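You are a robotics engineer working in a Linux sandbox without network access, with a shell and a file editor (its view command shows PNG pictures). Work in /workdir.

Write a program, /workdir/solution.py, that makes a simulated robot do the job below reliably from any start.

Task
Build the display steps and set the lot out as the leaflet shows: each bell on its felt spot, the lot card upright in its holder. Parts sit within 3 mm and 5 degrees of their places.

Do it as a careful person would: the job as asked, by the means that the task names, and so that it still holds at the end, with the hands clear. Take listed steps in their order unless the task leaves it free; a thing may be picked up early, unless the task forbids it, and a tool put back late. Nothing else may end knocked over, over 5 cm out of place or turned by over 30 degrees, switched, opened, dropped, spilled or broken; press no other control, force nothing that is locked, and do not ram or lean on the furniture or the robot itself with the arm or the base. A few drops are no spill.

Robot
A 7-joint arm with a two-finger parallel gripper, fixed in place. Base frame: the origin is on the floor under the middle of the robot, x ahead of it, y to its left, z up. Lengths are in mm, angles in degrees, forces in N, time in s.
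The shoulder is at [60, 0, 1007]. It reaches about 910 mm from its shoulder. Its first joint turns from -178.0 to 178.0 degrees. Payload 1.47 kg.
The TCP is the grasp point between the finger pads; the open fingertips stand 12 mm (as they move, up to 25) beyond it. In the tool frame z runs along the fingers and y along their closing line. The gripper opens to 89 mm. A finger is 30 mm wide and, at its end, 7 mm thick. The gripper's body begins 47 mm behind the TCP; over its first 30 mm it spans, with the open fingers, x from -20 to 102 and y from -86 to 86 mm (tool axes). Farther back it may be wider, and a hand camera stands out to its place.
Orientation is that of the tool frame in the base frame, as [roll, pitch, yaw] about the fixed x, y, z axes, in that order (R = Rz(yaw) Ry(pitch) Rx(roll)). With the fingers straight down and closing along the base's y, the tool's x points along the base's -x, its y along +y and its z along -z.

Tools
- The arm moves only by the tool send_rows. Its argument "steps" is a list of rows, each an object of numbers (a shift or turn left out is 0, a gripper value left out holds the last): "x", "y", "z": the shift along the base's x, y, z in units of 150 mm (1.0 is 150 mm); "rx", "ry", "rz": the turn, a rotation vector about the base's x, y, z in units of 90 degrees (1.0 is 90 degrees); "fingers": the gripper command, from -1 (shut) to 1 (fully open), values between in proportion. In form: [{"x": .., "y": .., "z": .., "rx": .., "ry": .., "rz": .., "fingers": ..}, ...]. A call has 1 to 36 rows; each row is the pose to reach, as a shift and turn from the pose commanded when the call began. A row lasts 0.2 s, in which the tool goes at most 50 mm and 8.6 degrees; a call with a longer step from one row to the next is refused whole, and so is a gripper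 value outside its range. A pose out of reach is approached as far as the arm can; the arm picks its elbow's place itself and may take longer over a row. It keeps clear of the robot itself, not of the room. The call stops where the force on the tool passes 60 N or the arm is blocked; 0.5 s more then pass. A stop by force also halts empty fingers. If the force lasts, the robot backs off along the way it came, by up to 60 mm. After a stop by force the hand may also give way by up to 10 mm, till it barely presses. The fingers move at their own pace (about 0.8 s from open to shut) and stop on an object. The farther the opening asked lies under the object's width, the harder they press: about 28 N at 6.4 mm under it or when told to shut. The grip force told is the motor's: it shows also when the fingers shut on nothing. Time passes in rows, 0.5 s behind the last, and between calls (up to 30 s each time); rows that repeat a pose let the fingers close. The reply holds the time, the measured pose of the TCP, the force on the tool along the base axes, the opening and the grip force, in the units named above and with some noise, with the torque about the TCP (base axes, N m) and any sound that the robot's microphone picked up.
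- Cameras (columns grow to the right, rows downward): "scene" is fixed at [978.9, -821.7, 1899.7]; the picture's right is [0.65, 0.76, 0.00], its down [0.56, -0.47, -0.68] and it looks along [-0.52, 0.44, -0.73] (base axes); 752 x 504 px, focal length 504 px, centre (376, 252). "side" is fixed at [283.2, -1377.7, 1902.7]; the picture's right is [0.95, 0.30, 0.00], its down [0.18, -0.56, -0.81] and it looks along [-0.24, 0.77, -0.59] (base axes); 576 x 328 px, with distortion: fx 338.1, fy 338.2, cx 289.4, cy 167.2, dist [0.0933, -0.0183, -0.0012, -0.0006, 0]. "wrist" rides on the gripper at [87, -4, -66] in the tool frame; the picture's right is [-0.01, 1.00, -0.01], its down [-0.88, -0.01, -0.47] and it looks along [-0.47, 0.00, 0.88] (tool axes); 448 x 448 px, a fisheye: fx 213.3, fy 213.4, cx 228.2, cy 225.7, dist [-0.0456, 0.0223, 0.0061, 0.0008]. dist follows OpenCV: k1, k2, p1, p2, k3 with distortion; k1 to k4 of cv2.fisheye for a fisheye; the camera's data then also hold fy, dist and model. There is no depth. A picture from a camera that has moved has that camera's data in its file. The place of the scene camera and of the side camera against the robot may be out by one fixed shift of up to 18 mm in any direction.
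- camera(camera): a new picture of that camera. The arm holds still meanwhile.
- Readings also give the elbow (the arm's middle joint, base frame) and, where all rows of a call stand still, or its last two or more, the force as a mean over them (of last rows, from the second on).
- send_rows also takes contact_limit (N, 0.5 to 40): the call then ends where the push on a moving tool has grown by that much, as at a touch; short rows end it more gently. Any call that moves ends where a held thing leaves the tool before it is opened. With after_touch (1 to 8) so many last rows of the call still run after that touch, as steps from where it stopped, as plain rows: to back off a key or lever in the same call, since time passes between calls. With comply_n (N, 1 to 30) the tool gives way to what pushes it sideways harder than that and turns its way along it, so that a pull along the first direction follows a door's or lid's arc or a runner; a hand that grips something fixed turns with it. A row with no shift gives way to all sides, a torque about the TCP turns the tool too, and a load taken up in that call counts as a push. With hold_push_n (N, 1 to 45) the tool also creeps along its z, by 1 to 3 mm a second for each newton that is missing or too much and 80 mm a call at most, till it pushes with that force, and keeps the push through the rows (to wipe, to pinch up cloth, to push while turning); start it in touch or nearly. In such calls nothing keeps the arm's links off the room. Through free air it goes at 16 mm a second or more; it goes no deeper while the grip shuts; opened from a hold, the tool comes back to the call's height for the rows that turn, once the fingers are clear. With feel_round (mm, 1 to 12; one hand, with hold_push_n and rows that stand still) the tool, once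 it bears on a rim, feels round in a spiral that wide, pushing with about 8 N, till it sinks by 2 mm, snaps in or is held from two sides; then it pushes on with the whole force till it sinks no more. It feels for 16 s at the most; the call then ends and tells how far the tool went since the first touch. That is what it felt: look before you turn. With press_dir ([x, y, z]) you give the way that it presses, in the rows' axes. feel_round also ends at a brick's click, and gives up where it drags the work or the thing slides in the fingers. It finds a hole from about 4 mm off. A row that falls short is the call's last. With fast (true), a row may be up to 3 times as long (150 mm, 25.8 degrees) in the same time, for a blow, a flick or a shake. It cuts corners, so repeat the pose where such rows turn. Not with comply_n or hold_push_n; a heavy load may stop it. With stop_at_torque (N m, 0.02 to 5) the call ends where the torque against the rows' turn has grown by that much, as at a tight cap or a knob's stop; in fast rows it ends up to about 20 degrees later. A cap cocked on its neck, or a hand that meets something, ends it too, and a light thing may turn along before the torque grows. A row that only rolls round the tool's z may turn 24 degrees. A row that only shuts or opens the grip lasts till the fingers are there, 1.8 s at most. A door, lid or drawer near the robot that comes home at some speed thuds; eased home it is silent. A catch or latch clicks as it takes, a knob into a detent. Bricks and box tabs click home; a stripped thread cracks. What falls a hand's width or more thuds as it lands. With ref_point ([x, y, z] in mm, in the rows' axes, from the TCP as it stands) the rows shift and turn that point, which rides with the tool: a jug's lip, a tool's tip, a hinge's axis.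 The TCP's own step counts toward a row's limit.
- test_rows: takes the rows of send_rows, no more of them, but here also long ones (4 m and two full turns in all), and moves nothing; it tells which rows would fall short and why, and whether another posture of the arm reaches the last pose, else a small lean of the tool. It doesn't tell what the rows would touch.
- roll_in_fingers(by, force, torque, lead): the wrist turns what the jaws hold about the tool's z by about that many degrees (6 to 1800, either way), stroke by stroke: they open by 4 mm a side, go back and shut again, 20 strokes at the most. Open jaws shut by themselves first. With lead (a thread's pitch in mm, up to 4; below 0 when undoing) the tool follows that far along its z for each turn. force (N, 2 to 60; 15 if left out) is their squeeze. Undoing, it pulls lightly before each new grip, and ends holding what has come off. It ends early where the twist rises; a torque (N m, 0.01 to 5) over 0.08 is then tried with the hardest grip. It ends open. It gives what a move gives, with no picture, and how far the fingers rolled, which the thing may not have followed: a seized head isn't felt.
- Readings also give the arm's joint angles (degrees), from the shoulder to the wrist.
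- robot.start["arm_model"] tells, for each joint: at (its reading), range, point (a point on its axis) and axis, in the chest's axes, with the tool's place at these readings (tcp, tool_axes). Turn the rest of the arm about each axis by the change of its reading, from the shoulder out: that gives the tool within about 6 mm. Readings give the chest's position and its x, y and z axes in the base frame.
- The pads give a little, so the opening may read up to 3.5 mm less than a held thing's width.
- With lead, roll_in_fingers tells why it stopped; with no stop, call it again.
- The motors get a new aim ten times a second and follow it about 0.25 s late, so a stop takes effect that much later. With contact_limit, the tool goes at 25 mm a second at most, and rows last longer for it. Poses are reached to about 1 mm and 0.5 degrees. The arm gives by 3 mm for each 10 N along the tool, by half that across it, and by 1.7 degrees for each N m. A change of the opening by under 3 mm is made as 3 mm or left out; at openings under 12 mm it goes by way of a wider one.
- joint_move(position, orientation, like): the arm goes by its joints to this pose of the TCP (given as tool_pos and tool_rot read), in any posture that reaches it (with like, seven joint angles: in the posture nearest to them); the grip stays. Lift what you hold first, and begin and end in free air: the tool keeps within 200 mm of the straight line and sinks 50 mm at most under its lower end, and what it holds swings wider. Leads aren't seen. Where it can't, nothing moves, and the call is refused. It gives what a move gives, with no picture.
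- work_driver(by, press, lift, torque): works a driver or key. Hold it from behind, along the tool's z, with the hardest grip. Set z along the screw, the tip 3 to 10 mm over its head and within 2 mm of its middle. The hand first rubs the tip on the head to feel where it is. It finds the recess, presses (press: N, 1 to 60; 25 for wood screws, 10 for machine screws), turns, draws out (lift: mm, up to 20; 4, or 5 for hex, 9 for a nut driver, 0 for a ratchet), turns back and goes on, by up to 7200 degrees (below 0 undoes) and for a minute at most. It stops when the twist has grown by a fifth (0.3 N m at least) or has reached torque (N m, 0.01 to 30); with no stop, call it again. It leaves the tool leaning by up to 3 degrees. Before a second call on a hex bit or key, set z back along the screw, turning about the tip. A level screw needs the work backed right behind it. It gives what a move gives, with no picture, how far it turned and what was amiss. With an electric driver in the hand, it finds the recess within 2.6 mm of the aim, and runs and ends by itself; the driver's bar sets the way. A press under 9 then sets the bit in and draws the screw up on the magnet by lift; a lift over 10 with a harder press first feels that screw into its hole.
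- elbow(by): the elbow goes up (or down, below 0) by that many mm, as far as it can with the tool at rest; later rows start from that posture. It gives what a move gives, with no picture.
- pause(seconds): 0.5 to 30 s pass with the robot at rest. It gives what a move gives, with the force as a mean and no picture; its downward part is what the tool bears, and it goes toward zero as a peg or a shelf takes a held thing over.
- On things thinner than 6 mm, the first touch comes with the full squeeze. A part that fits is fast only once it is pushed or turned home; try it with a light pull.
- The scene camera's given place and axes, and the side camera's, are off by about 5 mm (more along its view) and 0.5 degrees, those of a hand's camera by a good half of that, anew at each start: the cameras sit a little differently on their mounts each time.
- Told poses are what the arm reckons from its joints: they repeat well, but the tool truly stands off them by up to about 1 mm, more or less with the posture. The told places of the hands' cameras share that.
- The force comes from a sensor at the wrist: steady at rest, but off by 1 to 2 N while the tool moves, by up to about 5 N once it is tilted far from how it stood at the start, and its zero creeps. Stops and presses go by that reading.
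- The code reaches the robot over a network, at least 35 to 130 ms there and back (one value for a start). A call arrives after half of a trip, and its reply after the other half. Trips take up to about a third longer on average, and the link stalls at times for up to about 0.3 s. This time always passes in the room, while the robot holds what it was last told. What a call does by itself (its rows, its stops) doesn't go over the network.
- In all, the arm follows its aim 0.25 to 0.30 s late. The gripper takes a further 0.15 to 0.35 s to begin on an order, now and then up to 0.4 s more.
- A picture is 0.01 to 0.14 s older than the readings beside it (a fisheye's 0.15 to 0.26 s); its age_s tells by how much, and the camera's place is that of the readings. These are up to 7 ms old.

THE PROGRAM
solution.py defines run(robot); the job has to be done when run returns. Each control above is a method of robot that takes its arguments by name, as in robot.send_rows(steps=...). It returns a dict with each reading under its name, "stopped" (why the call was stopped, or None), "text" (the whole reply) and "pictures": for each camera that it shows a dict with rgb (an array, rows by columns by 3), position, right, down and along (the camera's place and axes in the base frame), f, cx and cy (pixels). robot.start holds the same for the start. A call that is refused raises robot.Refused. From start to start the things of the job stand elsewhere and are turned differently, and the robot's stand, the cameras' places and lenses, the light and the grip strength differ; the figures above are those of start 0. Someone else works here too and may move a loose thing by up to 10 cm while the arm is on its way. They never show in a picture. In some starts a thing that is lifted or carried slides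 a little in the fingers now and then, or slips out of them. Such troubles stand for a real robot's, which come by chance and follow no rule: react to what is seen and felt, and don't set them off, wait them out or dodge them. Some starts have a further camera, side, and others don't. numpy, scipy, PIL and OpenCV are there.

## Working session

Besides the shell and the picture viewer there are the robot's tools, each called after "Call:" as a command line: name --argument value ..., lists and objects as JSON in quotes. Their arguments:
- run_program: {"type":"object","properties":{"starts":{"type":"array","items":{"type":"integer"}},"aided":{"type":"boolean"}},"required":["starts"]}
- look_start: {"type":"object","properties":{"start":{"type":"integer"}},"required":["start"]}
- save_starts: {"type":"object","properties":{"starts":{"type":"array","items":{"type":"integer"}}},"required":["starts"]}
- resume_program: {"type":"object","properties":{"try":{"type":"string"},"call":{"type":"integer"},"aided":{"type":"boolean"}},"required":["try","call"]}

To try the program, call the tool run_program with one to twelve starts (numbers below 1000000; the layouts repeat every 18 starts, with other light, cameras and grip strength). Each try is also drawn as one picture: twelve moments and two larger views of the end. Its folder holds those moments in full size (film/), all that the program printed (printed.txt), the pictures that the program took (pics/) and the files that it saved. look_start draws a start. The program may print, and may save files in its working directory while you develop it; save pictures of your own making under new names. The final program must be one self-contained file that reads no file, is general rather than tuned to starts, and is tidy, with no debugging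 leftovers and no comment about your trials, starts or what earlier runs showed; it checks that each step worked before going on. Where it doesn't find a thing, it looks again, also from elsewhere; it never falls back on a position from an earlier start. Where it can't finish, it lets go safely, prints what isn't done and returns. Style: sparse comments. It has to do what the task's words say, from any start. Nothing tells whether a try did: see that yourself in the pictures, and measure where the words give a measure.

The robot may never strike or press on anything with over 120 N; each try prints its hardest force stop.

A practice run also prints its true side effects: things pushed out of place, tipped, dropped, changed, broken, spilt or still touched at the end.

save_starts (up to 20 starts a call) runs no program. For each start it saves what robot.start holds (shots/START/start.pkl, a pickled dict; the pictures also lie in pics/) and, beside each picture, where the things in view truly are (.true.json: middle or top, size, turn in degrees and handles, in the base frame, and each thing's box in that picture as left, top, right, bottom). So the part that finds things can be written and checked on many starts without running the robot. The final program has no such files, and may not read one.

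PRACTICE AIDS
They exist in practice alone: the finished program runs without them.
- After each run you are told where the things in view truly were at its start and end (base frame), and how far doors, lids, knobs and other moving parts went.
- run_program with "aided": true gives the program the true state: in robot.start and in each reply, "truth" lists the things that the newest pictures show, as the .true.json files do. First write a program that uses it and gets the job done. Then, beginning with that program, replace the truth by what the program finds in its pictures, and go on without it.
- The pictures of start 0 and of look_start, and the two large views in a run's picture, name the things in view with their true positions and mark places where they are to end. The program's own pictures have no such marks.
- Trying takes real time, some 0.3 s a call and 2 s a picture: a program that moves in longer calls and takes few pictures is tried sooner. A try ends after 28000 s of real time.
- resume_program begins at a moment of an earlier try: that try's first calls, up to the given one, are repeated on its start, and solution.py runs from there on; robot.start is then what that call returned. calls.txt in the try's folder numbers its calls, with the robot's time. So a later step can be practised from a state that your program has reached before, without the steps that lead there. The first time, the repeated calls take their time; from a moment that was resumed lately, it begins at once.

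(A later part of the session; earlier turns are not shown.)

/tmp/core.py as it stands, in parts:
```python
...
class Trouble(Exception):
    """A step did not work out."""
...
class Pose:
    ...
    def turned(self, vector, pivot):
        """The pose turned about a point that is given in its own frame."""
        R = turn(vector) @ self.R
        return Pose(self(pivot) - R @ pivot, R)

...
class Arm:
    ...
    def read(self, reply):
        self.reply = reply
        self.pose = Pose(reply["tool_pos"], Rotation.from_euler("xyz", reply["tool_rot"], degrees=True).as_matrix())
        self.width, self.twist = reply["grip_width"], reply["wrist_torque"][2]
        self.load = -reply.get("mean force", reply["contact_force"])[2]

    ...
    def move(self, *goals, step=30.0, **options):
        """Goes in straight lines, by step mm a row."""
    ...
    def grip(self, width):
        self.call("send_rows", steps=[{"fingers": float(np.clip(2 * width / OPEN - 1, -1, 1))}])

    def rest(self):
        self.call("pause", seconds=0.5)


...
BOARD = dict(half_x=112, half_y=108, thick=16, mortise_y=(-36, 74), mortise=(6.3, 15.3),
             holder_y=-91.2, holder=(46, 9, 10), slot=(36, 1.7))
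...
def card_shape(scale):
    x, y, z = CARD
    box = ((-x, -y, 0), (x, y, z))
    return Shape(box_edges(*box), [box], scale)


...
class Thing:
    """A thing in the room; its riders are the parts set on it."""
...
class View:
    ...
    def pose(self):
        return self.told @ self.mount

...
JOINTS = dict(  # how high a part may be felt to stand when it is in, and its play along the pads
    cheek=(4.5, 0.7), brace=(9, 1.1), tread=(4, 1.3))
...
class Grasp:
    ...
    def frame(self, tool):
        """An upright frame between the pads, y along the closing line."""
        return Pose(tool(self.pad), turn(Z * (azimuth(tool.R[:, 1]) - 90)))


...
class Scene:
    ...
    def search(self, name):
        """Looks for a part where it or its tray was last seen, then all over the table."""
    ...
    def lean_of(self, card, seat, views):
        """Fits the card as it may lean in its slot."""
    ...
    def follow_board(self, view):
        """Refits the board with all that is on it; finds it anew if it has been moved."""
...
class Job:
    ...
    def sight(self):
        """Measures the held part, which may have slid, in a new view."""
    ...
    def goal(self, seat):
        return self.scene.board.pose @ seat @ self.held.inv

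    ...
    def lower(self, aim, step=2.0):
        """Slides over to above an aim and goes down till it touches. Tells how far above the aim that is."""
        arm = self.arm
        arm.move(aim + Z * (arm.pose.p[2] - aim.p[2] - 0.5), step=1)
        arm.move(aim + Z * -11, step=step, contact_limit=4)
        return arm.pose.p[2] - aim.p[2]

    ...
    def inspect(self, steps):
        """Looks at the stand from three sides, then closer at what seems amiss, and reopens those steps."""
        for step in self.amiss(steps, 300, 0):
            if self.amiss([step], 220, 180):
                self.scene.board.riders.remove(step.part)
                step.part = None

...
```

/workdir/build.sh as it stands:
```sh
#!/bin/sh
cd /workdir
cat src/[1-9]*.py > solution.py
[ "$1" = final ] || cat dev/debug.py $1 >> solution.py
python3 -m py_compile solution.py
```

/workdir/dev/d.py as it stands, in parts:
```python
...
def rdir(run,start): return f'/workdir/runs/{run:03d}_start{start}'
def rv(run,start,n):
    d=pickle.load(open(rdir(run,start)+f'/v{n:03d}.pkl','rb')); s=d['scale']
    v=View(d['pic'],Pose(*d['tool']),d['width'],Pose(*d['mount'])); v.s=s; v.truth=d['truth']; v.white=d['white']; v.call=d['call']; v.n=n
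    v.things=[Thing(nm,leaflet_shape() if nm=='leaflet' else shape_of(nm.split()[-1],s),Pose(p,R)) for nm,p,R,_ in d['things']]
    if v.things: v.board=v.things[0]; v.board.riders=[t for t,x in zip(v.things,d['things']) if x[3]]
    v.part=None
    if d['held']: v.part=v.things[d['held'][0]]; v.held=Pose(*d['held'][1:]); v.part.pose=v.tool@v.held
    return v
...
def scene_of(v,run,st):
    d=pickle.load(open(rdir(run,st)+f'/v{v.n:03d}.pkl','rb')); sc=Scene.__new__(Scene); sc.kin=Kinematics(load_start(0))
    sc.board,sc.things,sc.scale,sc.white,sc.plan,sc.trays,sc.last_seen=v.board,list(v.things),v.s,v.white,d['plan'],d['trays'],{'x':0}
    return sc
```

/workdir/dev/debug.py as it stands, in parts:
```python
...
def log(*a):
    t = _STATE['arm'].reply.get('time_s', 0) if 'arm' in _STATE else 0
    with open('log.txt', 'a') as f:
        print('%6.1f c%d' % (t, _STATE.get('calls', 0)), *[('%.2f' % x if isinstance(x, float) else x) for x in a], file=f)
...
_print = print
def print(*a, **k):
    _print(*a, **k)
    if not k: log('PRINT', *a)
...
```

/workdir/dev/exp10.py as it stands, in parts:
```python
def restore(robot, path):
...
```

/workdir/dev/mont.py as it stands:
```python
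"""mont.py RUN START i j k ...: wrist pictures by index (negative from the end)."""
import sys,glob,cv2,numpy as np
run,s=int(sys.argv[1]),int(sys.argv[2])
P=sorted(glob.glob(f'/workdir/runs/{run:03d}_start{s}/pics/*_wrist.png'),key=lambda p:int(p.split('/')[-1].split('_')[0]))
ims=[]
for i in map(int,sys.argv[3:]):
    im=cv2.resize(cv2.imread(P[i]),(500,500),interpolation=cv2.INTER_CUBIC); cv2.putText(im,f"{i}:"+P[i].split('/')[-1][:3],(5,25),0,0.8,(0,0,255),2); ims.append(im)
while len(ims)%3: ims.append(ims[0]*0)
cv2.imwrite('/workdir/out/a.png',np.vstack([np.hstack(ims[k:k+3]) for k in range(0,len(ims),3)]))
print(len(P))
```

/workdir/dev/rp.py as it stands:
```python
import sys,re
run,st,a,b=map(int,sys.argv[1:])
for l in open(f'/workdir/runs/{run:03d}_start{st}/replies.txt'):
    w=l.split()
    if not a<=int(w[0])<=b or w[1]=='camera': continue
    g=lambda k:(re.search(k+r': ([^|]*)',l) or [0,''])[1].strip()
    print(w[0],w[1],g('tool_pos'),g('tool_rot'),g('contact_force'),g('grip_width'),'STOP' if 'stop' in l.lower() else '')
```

```bash
cd /workdir && grep -v "board" runs/029_start78/log.txt | head -22 | cut -c1-130; python3 - <<'E'
open('/workdir/dev/exp10.py','w').write(open('/workdir/dev/restore.py').read()+'''
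def run(robot):
    _STATE.clear()
    job = restore(robot, '/workdir/runs/028_start77/v113.pkl')
    try:
        job.inspect([s for s in job.steps if s.part and s.name not in JOINTS])
        print([s.name for s in job.steps if not s.part])
    except Exception: print(traceback.format_exc()[-600:])
''')
E
./build.sh dev/exp10.py; cat dev/exp5.py | head -40
```

```text
 234.3 c12 spot v2 brace brace 0.82 [181. 654. 756.] 99*
 259.2 c16   confirm v3 brace True 0.87 [-0.91  0.1  -3.96] -0.08
 261.8 c19   confirm v4 brace True 0.80 [ 0.13 -0.3   0.82] 0.02
 271.4 c27 pick brace w 0.75 lean 90 side 10 [1.3 0.2 4.3]
 274.6 c29 TEXT put back brace parking
 283.2 c34   held v6 brace 0.76 [0.  0.4 0.3] [0.  0.  0.2] w 46.10 lag [-0.2   0.32] 
 289.0 c35 touch brace [0.2 0.2 0.1] free
 291.5 c36 touch brace [ 1.2 -0.7  5.2] 
 302.2 c44   confirm v7 brace True 0.88 [ 0.3  -0.78 -1.62] -0.25
 304.8 c47   confirm v8 brace True 0.86 [0.36 0.39 0.76] 0.45
 314.2 c55 pick brace w -0.01 lean 0 side 0 [ 0.1  0.3 -0.1]
 319.6 c60   held v10 brace 0.90 [-0.2 -0.2 -0.1] [-0.  -0.  -0.1] w 5.60 lag [ 0.46 -0.05] 
 323.1 c63 touch brace [0.3 0.1 0.3] free
 324.1 c65   held v11 brace 0.90 [-0.4 -0.2  0. ] [-0.  0. -0.] w 5.60 lag [0.29 0.06] 
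 325.9 c66 touch brace [ 0.  -0.  -0.1] free
 330.8 c68 touch brace [ 0.3  0.6 33.9] 
 335.3 c70 touch brace [ 0.3  0.3 10.6] 
 336.6 c71 touch brace [-0.2 -0.2 10.3] 
 337.7 c73   held v12 brace 0.89 [ 0.1 -0.1 -0. ] [-0. -0. -0.] w 5.60 lag [0. 0.] 
 342.4 c77   confirm v13 brace True 0.83 [-0.41 -0.56 -0.01] -0.10
 342.4 c77 sits1 brace True 0.83 [-0.5 -0.5 -0. ] 0.00
 348.9 c82   confirm v14 tread True 0.89 [ 1.23  4.31 -0.02] 0.08

def run(robot):
    job = Job(_Spy(robot)); sc, arm = job.scene, job.arm
    sc.survey(); job.steps = job.list_steps()
    rng = np.random.default_rng(int(sc.board.pose.p[0] * 100))
    for k in (0, 1, 3, 4, 2, 15):
        step = job.steps[k]
        try:
            if not sc.loose(step.name): sc.search(step.name)
            lacks, sc.lacks = sc.lacks, lambda n: False
            try: job.pick(step)
            finally: sc.lacks = lacks
            part = job.part; tool = job.origin @ job.held.inv
            u = rng.uniform()
            if u < 0.6:
                arm.move(job.above(tool, rng.uniform(60, 200)))
            else:
                arm.move(job.above(tool, 160)); a = arm.aim
                g = sc.board.pose(step.seat.p); f = rng.uniform(0.2, 1)
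                arm.swing(job.kin.within_reach(Pose(a.p + (g - a.p) * [f, f, 0], turn(Z * rng.uniform(-30, 30)) @ a.R)))
            log('DROP', step.name, (arm.pose.p - tool.p).round())
            arm.grip(job.grasp.width + 14); arm.rest()
            part.pose = arm.pose @ job.held; sc.forget(part); job.part = None; arm.grip(OPEN)
            v = sc.look_around(part.pose.p, 260); log('VIEWS', step.name, v[0].n, part.pose.p.round())
        except Trouble as t:
            print(step.name, t); job.recover()
```

Call:
resume_program --try "028_start77" --call 636

```text
start 77: the program ran to its end; ended at 874 s after 34 calls; force stops 0; side effects: none; picture: runs/030_start77/film.png
truly, at the start (base frame, mm): display board middle [477.0, 245.0, 747.0], turned 123.0 degrees; stepped cheek middle [701.0, 20.0, 799.0], turned -132.0 degrees; stepped cheek middle [733.0, 55.0, 799.0], turned -132.0 degrees; slotted brace middle [300.0, 594.0, 764.0], turned 137.0 degrees; display tread middle [159.0, 450.0, 752.0], turned -39.0 degrees; display tread middle [209.0, 503.0, 752.0], turned 137.0 degrees; display tread middle [259.0, 557.0, 752.0], turned 137.0 degrees; brass knob bell middle [715.0, -49.0, 762.0], turned 114.0 degrees; nickel knob bell middle [674.0, -78.0, 762.0], turned -128.0 degrees; copper knob bell middle [605.0, 41.0, 762.0], turned 30.0 degrees; blue enamel bell middle [589.0, -7.0, 771.0], turned -153.0 degrees; red enamel bell middle [522.0, -50.0, 771.0], turned 103.0 degrees; green enamel bell middle [756.0, -78.0, 771.0], turned 25.0 degrees; tall nickel bell middle [646.0, -157.0, 781.0], turned -77.0 degrees; tall copper bell middle [566.0, -70.0, 781.0], turned 124.0 degrees; tall brass bell middle [656.0,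 0.0, 781.0], turned -153.0 degrees
truly, at the end (base frame, mm): display board middle [477.0, 246.0, 747.0], turned 123.0 degrees; stepped cheek middle [504.0, 163.0, 797.0], turned 123.0 degrees; stepped cheek middle [414.0, 303.0, 797.0], turned 123.0 degrees; slotted brace middle [398.0, 195.0, 819.0], turned -57.0 degrees; display tread middle [505.0, 264.0, 782.0], turned 123.0 degrees; display tread middle [459.0, 233.0, 815.0], turned -57.0 degrees; display tread middle [412.0, 203.0, 849.0], turned -57.0 degrees; brass knob bell middle [533.0, 220.0, 808.0], turned 131.0 degrees; nickel knob bell middle [505.0, 264.0, 808.0], turned -95.0 degrees; copper knob bell middle [477.0, 307.0, 808.0], turned 63.0 degrees; blue enamel bell middle [487.0, 190.0, 851.0], turned -120.0 degrees; red enamel bell middle [458.0, 233.0, 851.0], turned 136.0 degrees; green enamel bell middle [431.0, 277.0, 851.0], turned 62.0 degrees; tall nickel bell middle [440.0, 160.0, 895.0], turned -44.0 degrees; tall copper bell middle [413.0, 204.0, 895.0], turned 112.0 degrees; tall brass bell middle [384.0, 247.0, 895.0], turned -60.0 degrees
[]
```

```bash
cd /workdir && grep "sits\|board" runs/030_start77/log.txt | cut -c1-100
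```

```text
 856.6 c18   confirm v2 board True 0.72 [-0.1  -0.05 -0.05] 0.01
 856.6 c18 sits3 nickel tall True 0.69 [-0.2  0.2  0. ] 0.00
 856.6 c18 sits3 copper tall True 0.79 [ 0.1 -0.7  0. ] 0.00
 856.6 c18 sits3 brass tall True 0.90 [-0.2 -0.2 -0. ] 0.00
 856.6 c18 sits3 blue enamel True 0.78 [-0.4  0.  -0. ] 0.00
 856.6 c18 sits3 red enamel True 0.83 [ 0.5  0.7 -0. ] 0.00
 856.6 c18 sits3 green enamel True 0.86 [ 0.6 -0.9 -0. ] 0.00
 856.6 c18 sits3 brass knob True 0.87 [-0.2 -0.3 -0. ] 0.00
 856.6 c18 sits3 nickel knob True 0.71 [ 0.3 -0.2 -0. ] 0.00
 856.6 c18 sits3 copper knob True 0.80 [ 0.6 -0.1 -0. ] 0.00
 856.6 c18 sits3 card False 0.46 [-0.7  0.2  0. ] 2.17
 873.6 c34   confirm v5 board True 0.76 [0.11 0.05 0.21] -0.00
 873.6 c34 sits3 card True 0.58 [-1.   0.1  0. ] 1.03
```

```bash
cd /workdir && cat > dev/exp11.py <<'E'


_lift = Job.lift
def lift(self, limit):
    _lift(self, limit)
    if self.part.kind == 'brace' and not _STATE.get('dropped'):
        _STATE['dropped'] = True
        rng = np.random.default_rng(int(self.scene.board.pose.p[0] * 100))
        t = self.origin @ self.held.inv
        self.arm.move(t.turned(t.R[:, 0] * rng.uniform(-9, 9) + Z * rng.uniform(-6, 6), Z * 0) + (Z * rng.uniform(45, 90) + t.R[:, 1] * rng.uniform(-14, 14)))
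        self.arm.grip(30); self.arm.rest(); self.arm.grip(0)
        raise Trouble('test drop')
Job.lift = lift
_carry = Job.carry_out
def carry(self, step):
    if step.name == 'tread': raise Trouble('the test ends here')
    _carry(self, step)
Job.carry_out = carry
def print(*a, **k):
    if not k: log('PRINT', *a); _print(str(a[0])[:70])
    else: _print(*a, **k)
E
./build.sh dev/exp11.py; cat > dev/t54.py <<'E'
from d import *
import re
for run,st in ((25,58),(28,76),(28,80)):
    L=open(rdir(run,st)+'/log.txt').read().splitlines(); i=[k for k,l in enumerate(L) if 'sits3 nickel tall' in l][0]
    n=[int(re.search(r'v(\d+)',l).group(1)) for l in L[:i] if 'board' in l][-1]
    vs=[rv(run,st,k) for k in (n-2,n-1,n)]; sc=scene_of(vs[-1],run,st); seat=sc.board.pose@Pose(np.array((0,BOARD['holder_y'],0))*vs[0].s)
    c=Thing('card',card_shape(vs[0].s),seat); sc.lean_of(c,seat,vs); print('empty holder',st,round(c.support,2))
E
cd dev; python3 t54.py; cd ..; grep -h "sits3 card" runs/02[158]_*/log.txt | awk '{print $6}' | sort | tr '\n' ' '
```

```text
empty holder 58 0.38
empty holder 76 0.35
empty holder 80 0.41
0.44 0.45 0.54 0.59 0.61 0.63 0.64 0.65 0.66 0.66 0.67 0.68 0.69 0.70 0.72 0.72 0.72 0.73 0.73 0.74 0.75 0.76 0.76 0.77 0.82 0.82 0.82 0.82 0.83 0.83 
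```

Call:
run_program --starts '[9,8,15,14,1]'

```text
start 9: the program ran to its end; ended at 319 s after 202 calls; force stops 0; side effects: none; picture: runs/031_start9/film.png
truly, at the start (base frame, mm): display board middle [528.0, 132.0, 748.0], turned 46.0 degrees; stepped cheek middle [784.0, -62.0, 796.0], turned -145.0 degrees; stepped cheek middle [821.0, -37.0, 796.0], turned -145.0 degrees; slotted brace middle [374.0, 516.0, 764.0], turned 148.0 degrees; display tread middle [263.0, 355.0, 753.0], turned 148.0 degrees; display tread middle [306.0, 416.0, 753.0], turned 148.0 degrees; display tread middle [351.0, 473.0, 753.0], turned 143.0 degrees; brass knob bell middle [777.0, -188.0, 762.0], turned -63.0 degrees; nickel knob bell middle [663.0, -73.0, 762.0], turned -8.0 degrees; copper knob bell middle [615.0, -60.0, 762.0], turned -147.0 degrees; blue enamel bell middle [690.0, -32.0, 770.0], turned -109.0 degrees; red enamel bell middle [674.0, -176.0, 770.0], turned 70.0 degrees; green enamel bell middle [641.0, -112.0, 770.0], turned 134.0 degrees; tall nickel bell middle [728.0, -146.0, 780.0], turned 87.0 degrees; tall copper bell middle [732.0, -76.0, 780.0], turned -139.0 degrees; tall brass bell middle [714.0, -227.0, 780.0], turned -9.0 degrees
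truly, at the end (base frame, mm): display board middle [529.0, 131.0, 748.0], turned 46.0 degrees; stepped cheek middle [460.0, 89.0, 794.0], turned 46.0 degrees; stepped cheek middle [568.0, 201.0, 794.0], turned 46.0 degrees; slotted brace middle [466.0, 192.0, 816.0], turned 46.0 degrees; display tread middle [263.0, 355.0, 753.0], turned 148.0 degrees; display tread middle [306.0, 417.0, 753.0], turned 148.0 degrees; display tread middle [351.0, 473.0, 753.0], turned 143.0 degrees; brass knob bell middle [777.0, -188.0, 762.0], turned -63.0 degrees; nickel knob bell middle [663.0, -73.0, 762.0], turned -8.0 degrees; copper knob bell middle [615.0, -60.0, 762.0], turned -147.0 degrees; blue enamel bell middle [690.0, -32.0, 770.0], turned -109.0 degrees; red enamel bell middle [674.0, -176.0, 770.0], turned 70.0 degrees; green enamel bell middle [641.0, -112.0, 770.0], turned 134.0 degrees; tall nickel bell middle [728.0, -146.0, 780.0], turned 87.0 degrees; tall copper bell middle [732.0, -76.0, 780.0], turned -139.0 degrees; tall brass bell middle [714.0, -227.0, 780.0], turned -9.0 degrees
Setting the brace: test drop.
Stopped because the test ends here. Not done: tread, tread, tread, nic

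start 8: the program ran to its end; ended at 494 s after 333 calls; force stops 0; side effects: none; picture: runs/031_start8/film.png
truly, at the start (base frame, mm): display board middle [516.0, 159.0, 751.0], turned 36.0 degrees; stepped cheek middle [774.0, -37.0, 803.0], turned -127.0 degrees; stepped cheek middle [803.0, 1.0, 803.0], turned 53.0 degrees; slotted brace middle [447.0, 517.0, 768.0], turned 133.0 degrees; display tread middle [296.0, 381.0, 756.0], turned 133.0 degrees; display tread middle [349.0, 432.0, 756.0], turned 136.0 degrees; display tread middle [415.0, 471.0, 756.0], turned 138.0 degrees; brass knob bell middle [654.0, -79.0, 766.0], turned -17.0 degrees; nickel knob bell middle [694.0, -175.0, 766.0], turned -154.0 degrees; copper knob bell middle [754.0, -169.0, 766.0], turned -77.0 degrees; blue enamel bell middle [621.0, -116.0, 775.0], turned -19.0 degrees; red enamel bell middle [802.0, -178.0, 775.0], turned -11.0 degrees; green enamel bell middle [657.0, -144.0, 775.0], turned -53.0 degrees; tall nickel bell middle [669.0, -12.0, 786.0], turned -137.0 degrees; tall copper bell middle [752.0, -225.0, 786.0], turned 55.0 degrees; tall brass bell middle [753.0, -89.0, 786.0], turned -65.0 degrees
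truly, at the end (base frame, mm): display board middle [516.0, 159.0, 751.0], turned 36.0 degrees; stepped cheek middle [435.0, 128.0, 801.0], turned 36.0 degrees; stepped cheek middle [571.0, 226.0, 801.0], turned 36.0 degrees; slotted brace middle [461.0, 235.0, 824.0], turned 36.0 degrees; display tread middle [295.0, 376.0, 756.0], turned 134.0 degrees; display tread middle [348.0, 428.0, 756.0], turned 137.0 degrees; display tread middle [413.0, 467.0, 756.0], turned 139.0 degrees; brass knob bell middle [654.0, -79.0, 766.0], turned -17.0 degrees; nickel knob bell middle [694.0, -175.0, 766.0], turned -154.0 degrees; copper knob bell middle [754.0, -169.0, 766.0], turned -77.0 degrees; blue enamel bell middle [621.0, -116.0, 775.0], turned -19.0 degrees; red enamel bell middle [802.0, -178.0, 775.0], turned -11.0 degrees; green enamel bell middle [657.0, -144.0, 775.0], turned -53.0 degrees; tall nickel bell middle [669.0, -12.0, 786.0], turned -137.0 degrees; tall copper bell middle [752.0, -225.0, 786.0], turned 55.0 degrees; tall brass bell middle [753.0, -89.0, 786.0], turned -65.0 degrees
Setting the brace: test drop.
Stopped because the test ends here. Not done: tread, tread, tread, nic

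start 15: the program ran to its end; ended at 328 s after 223 calls; force stops 0; side effects: none; picture: runs/031_start15/film.png
truly, at the start (base frame, mm): display board middle [531.0, 158.0, 758.0], turned 77.0 degrees; stepped cheek middle [738.0, -46.0, 808.0], turned -128.0 degrees; stepped cheek middle [766.0, -10.0, 808.0], turned -128.0 degrees; slotted brace middle [398.0, 498.0, 774.0], turned 140.0 degrees; display tread middle [270.0, 352.0, 763.0], turned 140.0 degrees; display tread middle [315.0, 406.0, 763.0], turned -41.0 degrees; display tread middle [360.0, 460.0, 763.0], turned 140.0 degrees; brass knob bell middle [714.0, -127.0, 772.0], turned -75.0 degrees; nickel knob bell middle [554.0, -102.0, 772.0], turned -164.0 degrees; copper knob bell middle [728.0, -198.0, 772.0], turned 109.0 degrees; blue enamel bell middle [616.0, -99.0, 781.0], turned 136.0 degrees; red enamel bell middle [780.0, -149.0, 781.0], turned 85.0 degrees; green enamel bell middle [680.0, -181.0, 781.0], turned -39.0 degrees; tall nickel bell middle [635.0, -150.0, 791.0], turned 130.0 degrees; tall copper bell middle [629.0, -38.0, 791.0], turned 142.0 degrees; tall brass bell middle [687.0, -65.0, 791.0], turned 103.0 degrees
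truly, at the end (base frame, mm): display board middle [531.0, 159.0, 758.0], turned 76.0 degrees; stepped cheek middle [492.0, 86.0, 806.0], turned 77.0 degrees; stepped cheek middle [529.0, 241.0, 806.0], turned 77.0 degrees; slotted brace middle [444.0, 180.0, 828.0], turned 77.0 degrees; display tread middle [270.0, 352.0, 763.0], turned 140.0 degrees; display tread middle [315.0, 406.0, 763.0], turned -41.0 degrees; display tread middle [360.0, 460.0, 763.0], turned 140.0 degrees; brass knob bell middle [714.0, -127.0, 772.0], turned -75.0 degrees; nickel knob bell middle [554.0, -102.0, 772.0], turned -164.0 degrees; copper knob bell middle [728.0, -198.0, 772.0], turned 109.0 degrees; blue enamel bell middle [616.0, -99.0, 781.0], turned 136.0 degrees; red enamel bell middle [780.0, -149.0, 781.0], turned 85.0 degrees; green enamel bell middle [680.0, -181.0, 781.0], turned -39.0 degrees; tall nickel bell middle [635.0, -150.0, 791.0], turned 130.0 degrees; tall copper bell middle [629.0, -38.0, 791.0], turned 142.0 degrees; tall brass bell middle [687.0, -65.0, 791.0], turned 103.0 degrees
Setting the brace: test drop.
Stopped because the test ends here. Not done: tread, tread, tread, nic

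start 14: the program ran to its end; ended at 322 s after 213 calls; force stops 0; side effects: none; picture: runs/031_start14/film.png
truly, at the start (base frame, mm): display board middle [483.0, 297.0, 743.0], turned 140.0 degrees; stepped cheek middle [735.0, 132.0, 794.0], turned -121.0 degrees; stepped cheek middle [759.0, 172.0, 794.0], turned -121.0 degrees; slotted brace middle [275.0, 589.0, 760.0], turned 147.0 degrees; display tread middle [172.0, 417.0, 748.0], turned -28.0 degrees; display tread middle [202.0, 485.0, 748.0], turned 147.0 degrees; display tread middle [241.0, 546.0, 748.0], turned 147.0 degrees; brass knob bell middle [732.0, 10.0, 757.0], turned -125.0 degrees; nickel knob bell middle [718.0, -50.0, 757.0], turned -104.0 degrees; copper knob bell middle [562.0, 49.0, 757.0], turned 46.0 degrees; blue enamel bell middle [682.0, -8.0, 767.0], turned 124.0 degrees; red enamel bell middle [645.0, 84.0, 767.0], turned -22.0 degrees; green enamel bell middle [621.0, 16.0, 767.0], turned 164.0 degrees; tall nickel bell middle [775.0, 36.0, 777.0], turned 52.0 degrees; tall copper bell middle [612.0, 126.0, 777.0], turned 128.0 degrees; tall brass bell middle [695.0, 62.0, 777.0], turned 130.0 degrees
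truly, at the end (base frame, mm): display board middle [483.0, 297.0, 743.0], turned 141.0 degrees; stepped cheek middle [533.0, 229.0, 792.0], turned 141.0 degrees; stepped cheek middle [407.0, 332.0, 792.0], turned 141.0 degrees; slotted brace middle [425.0, 227.0, 815.0], turned -39.0 degrees; display tread middle [172.0, 417.0, 748.0], turned -28.0 degrees; display tread middle [202.0, 486.0, 748.0], turned 147.0 degrees; display tread middle [241.0, 546.0, 748.0], turned 147.0 degrees; brass knob bell middle [732.0, 10.0, 757.0], turned -125.0 degrees; nickel knob bell middle [718.0, -50.0, 757.0], turned -104.0 degrees; copper knob bell middle [562.0, 49.0, 757.0], turned 46.0 degrees; blue enamel bell middle [682.0, -8.0, 767.0], turned 124.0 degrees; red enamel bell middle [645.0, 84.0, 767.0], turned -22.0 degrees; green enamel bell middle [621.0, 16.0, 767.0], turned 164.0 degrees; tall nickel bell middle [775.0, 36.0, 777.0], turned 52.0 degrees; tall copper bell middle [612.0, 126.0, 777.0], turned 128.0 degrees; tall brass bell middle [695.0, 62.0, 777.0], turned 130.0 degrees
Setting the brace: test drop.
Stopped because the test ends here. Not done: tread, tread, tread, nic

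start 1: the program ran to its end; ended at 401 s after 232 calls; force stops 0; side effects: none; picture: runs/031_start1/film.png
truly, at the start (base frame, mm): display board middle [581.0, 91.0, 758.0], turned -68.0 degrees; stepped cheek middle [784.0, -128.0, 808.0], turned -156.0 degrees; stepped cheek middle [825.0, -109.0, 808.0], turned -156.0 degrees; slotted brace middle [465.0, 473.0, 775.0], turned 136.0 degrees; display tread middle [336.0, 340.0, 763.0], turned 137.0 degrees; display tread middle [376.0, 387.0, 763.0], turned 136.0 degrees; display tread middle [425.0, 438.0, 763.0], turned 133.0 degrees; brass knob bell middle [711.0, -200.0, 772.0], turned 66.0 degrees; nickel knob bell middle [605.0, -97.0, 772.0], turned 69.0 degrees; copper knob bell middle [668.0, -227.0, 772.0], turned -33.0 degrees; blue enamel bell middle [731.0, -141.0, 781.0], turned 35.0 degrees; red enamel bell middle [626.0, -149.0, 781.0], turned 137.0 degrees; green enamel bell middle [667.0, -126.0, 781.0], turned -34.0 degrees; tall nickel bell middle [705.0, -43.0, 791.0], turned -51.0 degrees; tall copper bell middle [698.0, -263.0, 791.0], turned 54.0 degrees; tall brass bell middle [785.0, -245.0, 791.0], turned -123.0 degrees
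truly, at the end (base frame, mm): display board middle [581.0, 91.0, 758.0], turned -68.0 degrees; stepped cheek middle [570.0, 173.0, 806.0], turned -68.0 degrees; stepped cheek middle [630.0, 25.0, 806.0], turned -68.0 degrees; slotted brace middle [663.0, 125.0, 828.0], turned -68.0 degrees; display tread middle [336.0, 340.0, 763.0], turned 137.0 degrees; display tread middle [376.0, 387.0, 763.0], turned 136.0 degrees; display tread middle [425.0, 438.0, 763.0], turned 133.0 degrees; brass knob bell middle [711.0, -200.0, 772.0], turned 66.0 degrees; nickel knob bell middle [605.0, -97.0, 772.0], turned 69.0 degrees; copper knob bell middle [668.0, -227.0, 772.0], turned -33.0 degrees; blue enamel bell middle [731.0, -142.0, 781.0], turned 35.0 degrees; red enamel bell middle [626.0, -149.0, 781.0], turned 137.0 degrees; green enamel bell middle [667.0, -126.0, 781.0], turned -34.0 degrees; tall nickel bell middle [705.0, -43.0, 791.0], turned -51.0 degrees; tall copper bell middle [698.0, -263.0, 791.0], turned 54.0 degrees; tall brass bell middle [785.0, -245.0, 791.0], turned -123.0 degrees
Setting the cheek: the part slipped out of the fingers.
Setting the brace: test drop.
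Stopped because the test ends here. Not done: tread, tread, tread, nic
```

```bash
cd /workdir && for s in 9 8 15 14 1; do echo "== $s"; sed -n '/test drop/,$p' runs/031_start$s/log.txt | grep "spot\|pick\|TEXT\|sits" | cut -c8-90; done; python3 dev/rep.py 31 0 | cut -c1-60
```

```text
== 9
c163 spot v35 brace brace 0.82 [375. 516. 741.] 0
c177 pick brace w 0.15 lean 0 side 0 [ 0.5 -0.  -0.4]
c200 sits1 brace True 0.93 [-0.2  0.3 -0. ] 0.00
== 8
c250 spot v40 brace brace 0.77 [448. 520. 758.] 82*
c265 pick brace w 0.45 lean 90 side 0 [ 0.1 -1.3  4.2]
c267 TEXT put back brace parking
c291 pick brace w -0.07 lean 0 side 0 [ 0.8 -0.7 -0. ]
c331 sits1 brace True 0.89 [-0.  -0.3 -0. ] 0.00
== 15
c186 spot v36 brace brace 0.81 [390. 488. 751.] 0
c200 pick brace w -0.19 lean 0 side 0 [ 0.2 -0.  -0.5]
c221 sits1 brace True 0.78 [ 0.1  0.3 -0. ] 0.00
== 14
c176 spot v36 brace brace 0.84 [275. 591. 748.] 0
c190 pick brace w 0.06 lean 0 side 0 [-0.3  0.3  0.1]
c211 sits1 brace True 0.90 [-0.3 -0.  -0. ] 0.00
== 1
c195 spot v44 brace brace 0.74 [475. 483. 751.] 0
c209 pick brace w -0.28 lean 0 side 0 [-0.3  0.2 -0.1]
c230 sits1 brace True 0.82 [-0.2 -0.2 -0. ] 0.00
1 FAIL ch4 ch0 ch5 br0 br4 | worst 0  | low 0.68 v16 cheek
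8 FAIL ch46s ch4 br0 br13s | worst 0  | low 0.67 v26 cheek
9 FAIL ch8s ch4 br0 br5 | worst 0  | low 0.79 v21 cheek
14 FAIL ch13 ch4 br0 br4 | worst 0  | low 0.67 v21 cheek
15 FAIL ch18 ch4 br0 br4 | worst 0  | low 0.73 v14 cheek
```

```bash
cd /workdir && for s in 8 15 14; do echo "== $s"; sed -n '1,/sits1 cheek/p' runs/031_start$s/log.txt | grep -v spot | awk '/touch/{gsub(/.*\[|\].*/,""); printf "%s ", $3; next}{print substr($0,8,110)}' | head -24; done;  sed -n '/c291 pick brace/,$p' runs/031_start8/log.txt | awk '/touch/{gsub(/.*\[|\].*/,""); printf "%s ", $3; next}{print substr($0,8,110)}'
```

```text
== 8
c45   confirm v13 cheek True 0.78 [ 1.43 -0.09 -0.01] -0.11
c48   confirm v14 cheek True 0.76 [ 0.25 -0.11 -0.04] 0.26
c55 pick cheek w 0.16 lean 10 side 90 [ 1.1 -1.5 -0.5]
c61   held v16 cheek 0.73 [ 0.3  0.  -0.2] [ 0.  -0.3 -0.1] w 12.10 lag [-0.42 -0.2 ] 
c61   confirm v16 board True 0.91 [0.73 0.57 0.05] 0.16
-0.5 c66   held v17 cheek 0.71 [ 0.3  0.1 -0.4] [-0.  -0.3 -0.2] w 12.10 lag [-0.48 -0.05] 
c66   confirm v17 board True 0.87 [ 0.33 -0.49  0.06] -0.00
0.4 23.4 23.4 23.4 23.6 23.2 23.3 23.2 c84   held v18 cheek 0.80 [ 0.5  0.3 -0.8] [-0.  -0.7  0.1] w 12.10 lag [ 0.4 -0.5] 
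c84   confirm v18 board True 0.90 [-0.44 -0.37  0.09] 0.06
0.1 22.6 21.6 20.8 20.8 20.4 20.3 20.3 c102   held v19 cheek 0.82 [ 0.5  0.7 -0.4] [-0.  -1.4 -0.1] w 12.10 lag [ 0.2 -0.2] 
c102   confirm v19 board True 0.88 [0.55 0.24 0.05] -0.10
-0.2 23.3 23.6 21.5 21.5 21.6 21.6 21.5 c120   held v20 cheek 0.83 [ 0.4  0.6 -0.7] [-0.  -1.6 -0.1] w 12.10 lag [-0.1 -1.3] 
c120   confirm v20 board True 0.89 [-0.31  0.29  0.06] -0.03
-0.1 22.9 23.1 23.1 23.1 20.7 21. 20.9 c138   held v21 cheek 0.83 [ 0.6  0.8 -0.5] [-0.  -1.8 -0.1] w 12.10 lag [0.7 1. ] SLID
c138   confirm v21 board True 0.89 [-0.04 -0.11  0.08] 0.09
-0. 23.4 23.1 23.1 23.2 23. 23. 23. c156   held v22 cheek 0.83 [ 0.2  0.5 -0.7] [-0.  -2.1 -0. ] w 12.10 lag [ 0.3 -0.4] SLID
c156   confirm v22 board True 0.90 [-0.07 -0.2   0.08] -0.02
0.2 22.9 19.7 15.1 6.1 c166   held v23 cheek 0.82 [ 0.4  0.6 -0.6] [-0.  -2.6 -0.1] w 12.10 lag [0. 0.] SLID
c166   confirm v23 board True 0.91 [-0.11 -0.3   0.09] -0.02
c170   confirm v24 board True 0.87 [-0.9   0.75  0.1 ] -0.05
c170   confirm v24 cheek True 0.89 [-0.17  0.02 -0.02] -0.02
c170 sits1 cheek True 0.89 [-0.1  0.1 -0. ] 0.00
== 15
c45   confirm v13 cheek True 0.77 [-0.4  -0.21 -0.01] -0.38
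c48   confirm v14 cheek True 0.73 [-0.28 -0.19 -0.02] 0.04
c55 pick cheek w -0.28 lean 10 side 90 [-0.3  0.3  0.3]
c61   held v16 cheek 0.81 [ 0.1  0.1 -0.4] [ 0.  -0.1  0. ] w 11.10 lag [-0.02 -0.06] 
c61   confirm v16 board True 0.90 [0.13 0.08 0.01] 0.08
0.8 c66   held v17 cheek 0.87 [ 0.1  0.4 -0.2] [-0.  -0.2  0. ] w 11.10 lag [-0.43 -0.54] 
c66   confirm v17 board True 0.91 [0.75 0.41 0.07] 0.15
0.7 20. 20.2 20.1 20.2 20.1 20.2 20.5 c84   held v18 cheek 0.91 [ 0.3 -0.1  0.1] [ 0.   0.1 -0. ] w 11.10 lag [ 2.5 -1.8] 
c84   confirm v18 board True 0.90 [-0.1   0.14  0.03] -0.08
-1.7 22. 21.8 22.1 21.6 20.2 20.9 11.8 9.6 c102   held v19 cheek 0.86 [0.1 0.2 0. ] [-0.  -0.3 -0.1] w 11.10 lag [0.  0.1] 
c102   confirm v19 board True 0.85 [-0.72  0.18  0.09] -0.16
c106   confirm v20 board True 0.90 [-1.11 -0.45  0.03] -0.25
c106   confirm v20 cheek True 0.89 [-0.07  0.15 -0.  ] 0.12
c106 sits1 cheek True 0.89 [ 0.1  0.1 -0. ] 0.00
== 14
c45   confirm v13 cheek True 0.80 [ 0.27 -0.62 -0.  ] -0.21
c48   confirm v14 cheek True 0.80 [-0.12 -0.27  0.01] 0.05
c55 pick cheek w -0.09 lean 10 side 90 [-0.7  0.2 -0.4]
c61   held v16 cheek 0.73 [ 0.   0.  -0.2] [-0.  -0.1 -0.1] w 11.60 lag [0.19 0.12] 
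c61   confirm v16 board True 0.88 [-0.11 -0.26  0.03] 0.03
-0.2 c66   held v17 cheek 0.84 [ 0.1 -0.3 -0.1] [-0.  -0.2  0.2] w 11.60 lag [-0.27  0.18] 
c66   confirm v17 board True 0.93 [0.05 0.71 0.02] 0.40
0.4 21.8 21.8 21.8 21.7 21.7 21.9 22. c84   held v18 cheek 0.86 [-0.1 -0.3  0.1] [-0.  -0.4  0.1] w 11.60 lag [0.4 0.1] 
c84   confirm v18 board True 0.94 [-0.19 -0.11  0.03] -0.05
-0.8 20.1 11.4 10. c92   held v19 cheek 0.85 [ 0.1  0.1 -0.3] [-0.  -0.6  0.1] w 11.60 lag [ 0.1 -0.1] 
c92   confirm v19 board True 0.90 [-0.01  0.14  0.05] 0.00
c96   confirm v20 board True 0.89 [ 0.22  0.18 -0.02] -0.22
c96   confirm v20 cheek True 0.88 [-0.02  0.   -0.  ] -0.06
c96 sits1 cheek True 0.88 [ 0.  0. -0.] 0.00
c291 pick brace w -0.07 lean 0 side 0 [ 0.8 -0.7 -0. ]
c296   held v48 brace 0.90 [-0.1 -0.3 -0.7] [-0. -0.  0.] w 5.90 lag [-0.45  1.13] 
c296   confirm v48 board True 0.84 [-0.49  0.06 -0.06] 0.11
-0.1 c301   held v49 brace 0.91 [-0.5 -0.2 -0.6] [-0. -0. -0.] w 5.90 lag [-0.01 -0.18] 
c301   confirm v49 board True 0.88 [ 0.47 -0.25 -0.04] 0.01
-0. 33.5 30.2 29. 28.9 29. 29. 28.9 c319   held v50 brace 0.73 [-1.6  0.1 -6.5] [ 0.  -0.   0.3] w 5.90 lag [-2.1 -0.1] SLID
c319   confirm v50 board True 0.88 [-0.5   0.05 -0.05] 0.04
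-0.6 29.5 3.6 8.9 c327   held v51 brace 0.69 [-1.5  0.3 -5.2] [ 0.  -0.   0.2] w 5.90 lag [-0.1 -0.1] SLID
c327   confirm v51 board True 0.85 [ 0.42 -0.46 -0.04] -0.23
c331   confirm v52 board True 0.87 [ 0.16 -0.02 -0.09] 0.06
c331   confirm v52 brace True 0.89 [ 0.17 -0.25 -0.02] -0.08
c331 sits1 brace True 0.89 [-0.  -0.3 -0. ] 0.00
c331 PRINT Stopped because the test ends here. Not done: tread, tread, tread, nickel tall, copper tall, brass 
c333 cpu 105.23
```

```bash
cd /workdir && cat > dev/t55.py <<'E'
import glob,re,collections,sys
kind=sys.argv[1]; D=collections.defaultdict(list)
for f in sorted(glob.glob('/workdir/runs/0*/log.txt')):
    run,st=map(int,re.findall(r'(\d+)_start(\d+)',f)[0])
    if run<int(sys.argv[2]): continue
    key=None
    for l in open(f):
        m=re.search(r'pick %s w \S+ lean (\S+) side (\S+)'%kind,l)
        if m: key=(m.group(1),m.group(2),'old' if run<26 else run); n=0
        elif key and 'touch '+kind in l and 'free' not in l: n+=1
        elif key and 'sits1 '+kind in l: D[key].append(f'{st}:{n}' if n>2 else '.'); key=None
for k in sorted(D,key=str): print(k,' '.join(D[k]))
E
python3 dev/t55.py cheek 18; python3 dev/t55.py brace 18;  python3 dev/t55.py tread 18; python3 dev/rp.py 31 14 66 92 | cut -c1-100; python3 dev/mont.py 31 14 19 20 21
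```

```text
('0', '-90', 'old') . . . . . . . . . . . . . . 48:8 . . . . . . . 60:58 . . . . . . . . .
('0', '-90', 28) . 76:3 . . . .
('0', '0', 'old') .
('0', '0', 28) .
('0', '0', 31) .
('10', '90', 'old') 20:3 . 25:4 26:3 . . 50:43 51:3 . . . . . .
('10', '90', 28) . . . .
('10', '90', 31) 14:10 15:15 . 8:39
('15', '-90', 'old') .
('15', '-90', 31) .
('15', '180', 'old') . . .
('15', '180', 28) . .
('15', '90', 'old') 25:3 43:3 44:7 . . . .
('15', '90', 28) . 81:4
('15', '90', 31) 9:6
('20', '180', 'old') 20:3 . . .
('20', '180', 28) .
('20', '90', 'old') . 29:3 . 52:9 55:6 .
('20', '90', 28) .
('20', '90', 31) .
('25', '180', 'old') . .
('25', '180', 28) .
('25', '90', 'old') 49:3 .
('30', '180', 'old') 19:6 . . .
('30', '180', 28) .
('30', '180', 31) 1:3
('30', '90', 'old') . .
('30', '90', 28) .
('30', '90', 31) .
('40', '90', 'old') . .
('0', '0', 'old') 18:3 19:5 . 21:3 22:5 . 24:3 . 26:3 28:7 29:3 . 40:7 41:6 42:3 . 45:4 . . 48:4 50:4 . . . . . . 59:5 60:19 63:4 . 68:4 . 70:3 71:3
('0', '0', 28) . . . . 76:4 . 79:3 . 81:3
('0', '0', 29) 78:3
('0', '0', 31) . . . 8:10 9:3
('10', '0', 'old') . 67:29
('0', '0', 'old') . . . . . . . . . . . . . . . . . . . . . . . . . . . . . . . . . . . . . . . . . . . . . . . . . . . . . . . . . . . . . . . . . . . . . . . . . . . . . . . . . . . . . . . . . . . . . . . . . . . . . . . .
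('0', '0', 28) . . . . . . . . . . . . . . . . . . . . . . . . . . .
('0', '0', 29) .
67 send_rows [510.1, 202.2, 847.4] [179.9, -10.0, -129.1] [0.2, 0.2, 0.0] 11.6 
68 send_rows [511.0, 202.5, 847.1] [179.9, -10.0, -129.1] [-0.1, 0.5, -0.2] 11.6 
69 send_rows [510.9, 201.8, 840.1] [179.9, -10.0, -129.1] [-0.3, 0.0, -0.1] 11.6 STOP
70 send_rows [510.6, 202.2, 840.2] [180.0, -10.1, -129.2] [-0.3, -1.0, 0.3] 11.6 
71 send_rows [510.6, 202.1, 840.1] [180.0, -10.1, -129.1] [-0.1, 0.3, 0.1] 11.6 STOP
72 send_rows [512.2, 201.5, 840.6] [179.4, -10.4, -128.8] [-2.6, -0.9, 3.2] 11.6 
73 send_rows [511.8, 201.0, 840.1] [179.5, -10.4, -128.9] [-0.4, 0.4, 0.4] 11.6 STOP
74 send_rows [510.7, 202.4, 839.9] [-179.7, -10.5, -129.2] [-1.4, -2.2, 1.5] 11.6 
75 send_rows [510.4, 202.9, 840.0] [-179.6, -10.5, -129.3] [-0.5, -1.0, 0.8] 11.6 STOP
76 send_rows [511.7, 201.1, 839.9] [179.5, -10.1, -128.9] [-2.4, -1.5, 2.8] 11.6 
77 send_rows [511.8, 201.0, 840.0] [179.7, -10.0, -128.7] [0.0, -0.3, 0.5] 11.6 STOP
78 send_rows [510.9, 202.4, 840.3] [179.8, -10.2, -129.5] [-1.3, -2.9, 2.9] 11.6 
79 send_rows [510.5, 202.7, 840.2] [179.9, -10.2, -129.4] [-0.3, -1.2, 0.9] 11.6 STOP
80 send_rows [511.6, 201.9, 840.1] [179.8, -10.2, -128.8] [-2.3, -1.9, 3.3] 11.6 
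81 send_rows [512.1, 201.6, 840.3] [179.6, -10.2, -128.6] [-2.0, -1.5, 2.1] 11.6 STOP
82 send_rows [512.6, 201.8, 860.7] [179.7, -10.1, -128.7] [0.2, 0.4, -0.1] 11.6 
83 pause [512.5, 201.7, 860.4] [179.7, -10.2, -128.7] [0.5, 0.4, -0.4] 11.6 
85 send_rows [511.3, 202.0, 846.0] [-179.9, -10.5, -129.3] [0.4, 0.5, -0.2] 11.6 
86 send_rows [511.0, 202.2, 844.5] [-179.9, -10.5, -129.3] [0.2, 0.4, -0.4] 11.6 
87 send_rows [510.6, 201.7, 838.3] [-179.8, -10.4, -129.3] [0.2, 0.6, -0.1] 11.6 STOP
88 send_rows [510.0, 202.0, 838.4] [-179.7, -10.5, -129.5] [0.0, -1.5, 0.7] 11.6 
89 send_rows [509.7, 202.5, 829.6] [-179.7, -10.4, -129.4] [0.8, -0.2, 0.3] 11.6 STOP
90 send_rows [509.7, 202.5, 829.6] [-179.7, -10.4, -129.4] [1.2, 0.4, -0.2] 11.6 STOP
91 pause [509.8, 202.4, 829.5] [-179.8, -10.4, -129.4] [0.8, 0.1, 0.3] 11.6 
45
```

```bash
cd /workdir && cat > dev/exp12.py <<'E'


def trial(self, seat, depth, variant):
    arm, part = self.arm, self.part
    allowance, play = JOINTS[part.kind]; n = 0
    for i in (0, 0, 1, -1):
        along, across, _ = self.grasp.frame(self.goal(seat)).R.T
        aim = self.goal(seat) + along * i * play
        arm.move(aim + Z * (depth + 18), aim + Z * (depth + 6), step=5, contact_limit=4)
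        aim = aim + -arm.lag
        if variant == 'A': pat = [(0, j * .6, 0) for j in (0, 1, -1, 2, -2, 3, -3)]
        if variant == 'B': pat = [(0, j, 0) for j in (0, 1.3, -1.3, 2.2, -2.2, 3, -3)]
        if variant == 'C': pat = [(0, 0, 0), (0, 1.5, 0), (0, -1.5, 0), (2, 1.8, .8), (2, -1.8, .8), (-2, 1.8, -.8), (-2, -1.8, -.8)]
        done = False
        for a, c, w in pat:
            n += 1
            if self.lower((aim + (across * c + along * a)).turned(Z * w, self.grasp.pad)) < allowance: done = True; break
        arm.move(Pose(arm.pose.p + Z * (aim.p[2] + depth + 20 - arm.aim.p[2]), arm.pose.R), step=4)
        self.scene.follow_board(self.sight())
        if done: return n
    return 99
def insert(self, seat, depth):
    res = {v: [] for v in 'ABC'}
    for k in range(6):
        for v in 'ABC':
            res[v].append(trial(self, seat, depth, v)); log('TRIAL', v, res[v][-1])
    _print(res); raise SystemError('end')
Job.insert = insert
def print(*a, **k):
    if k: _print(*a, **k)
E
./build.sh dev/exp12.py
```

```text
(no output)
```

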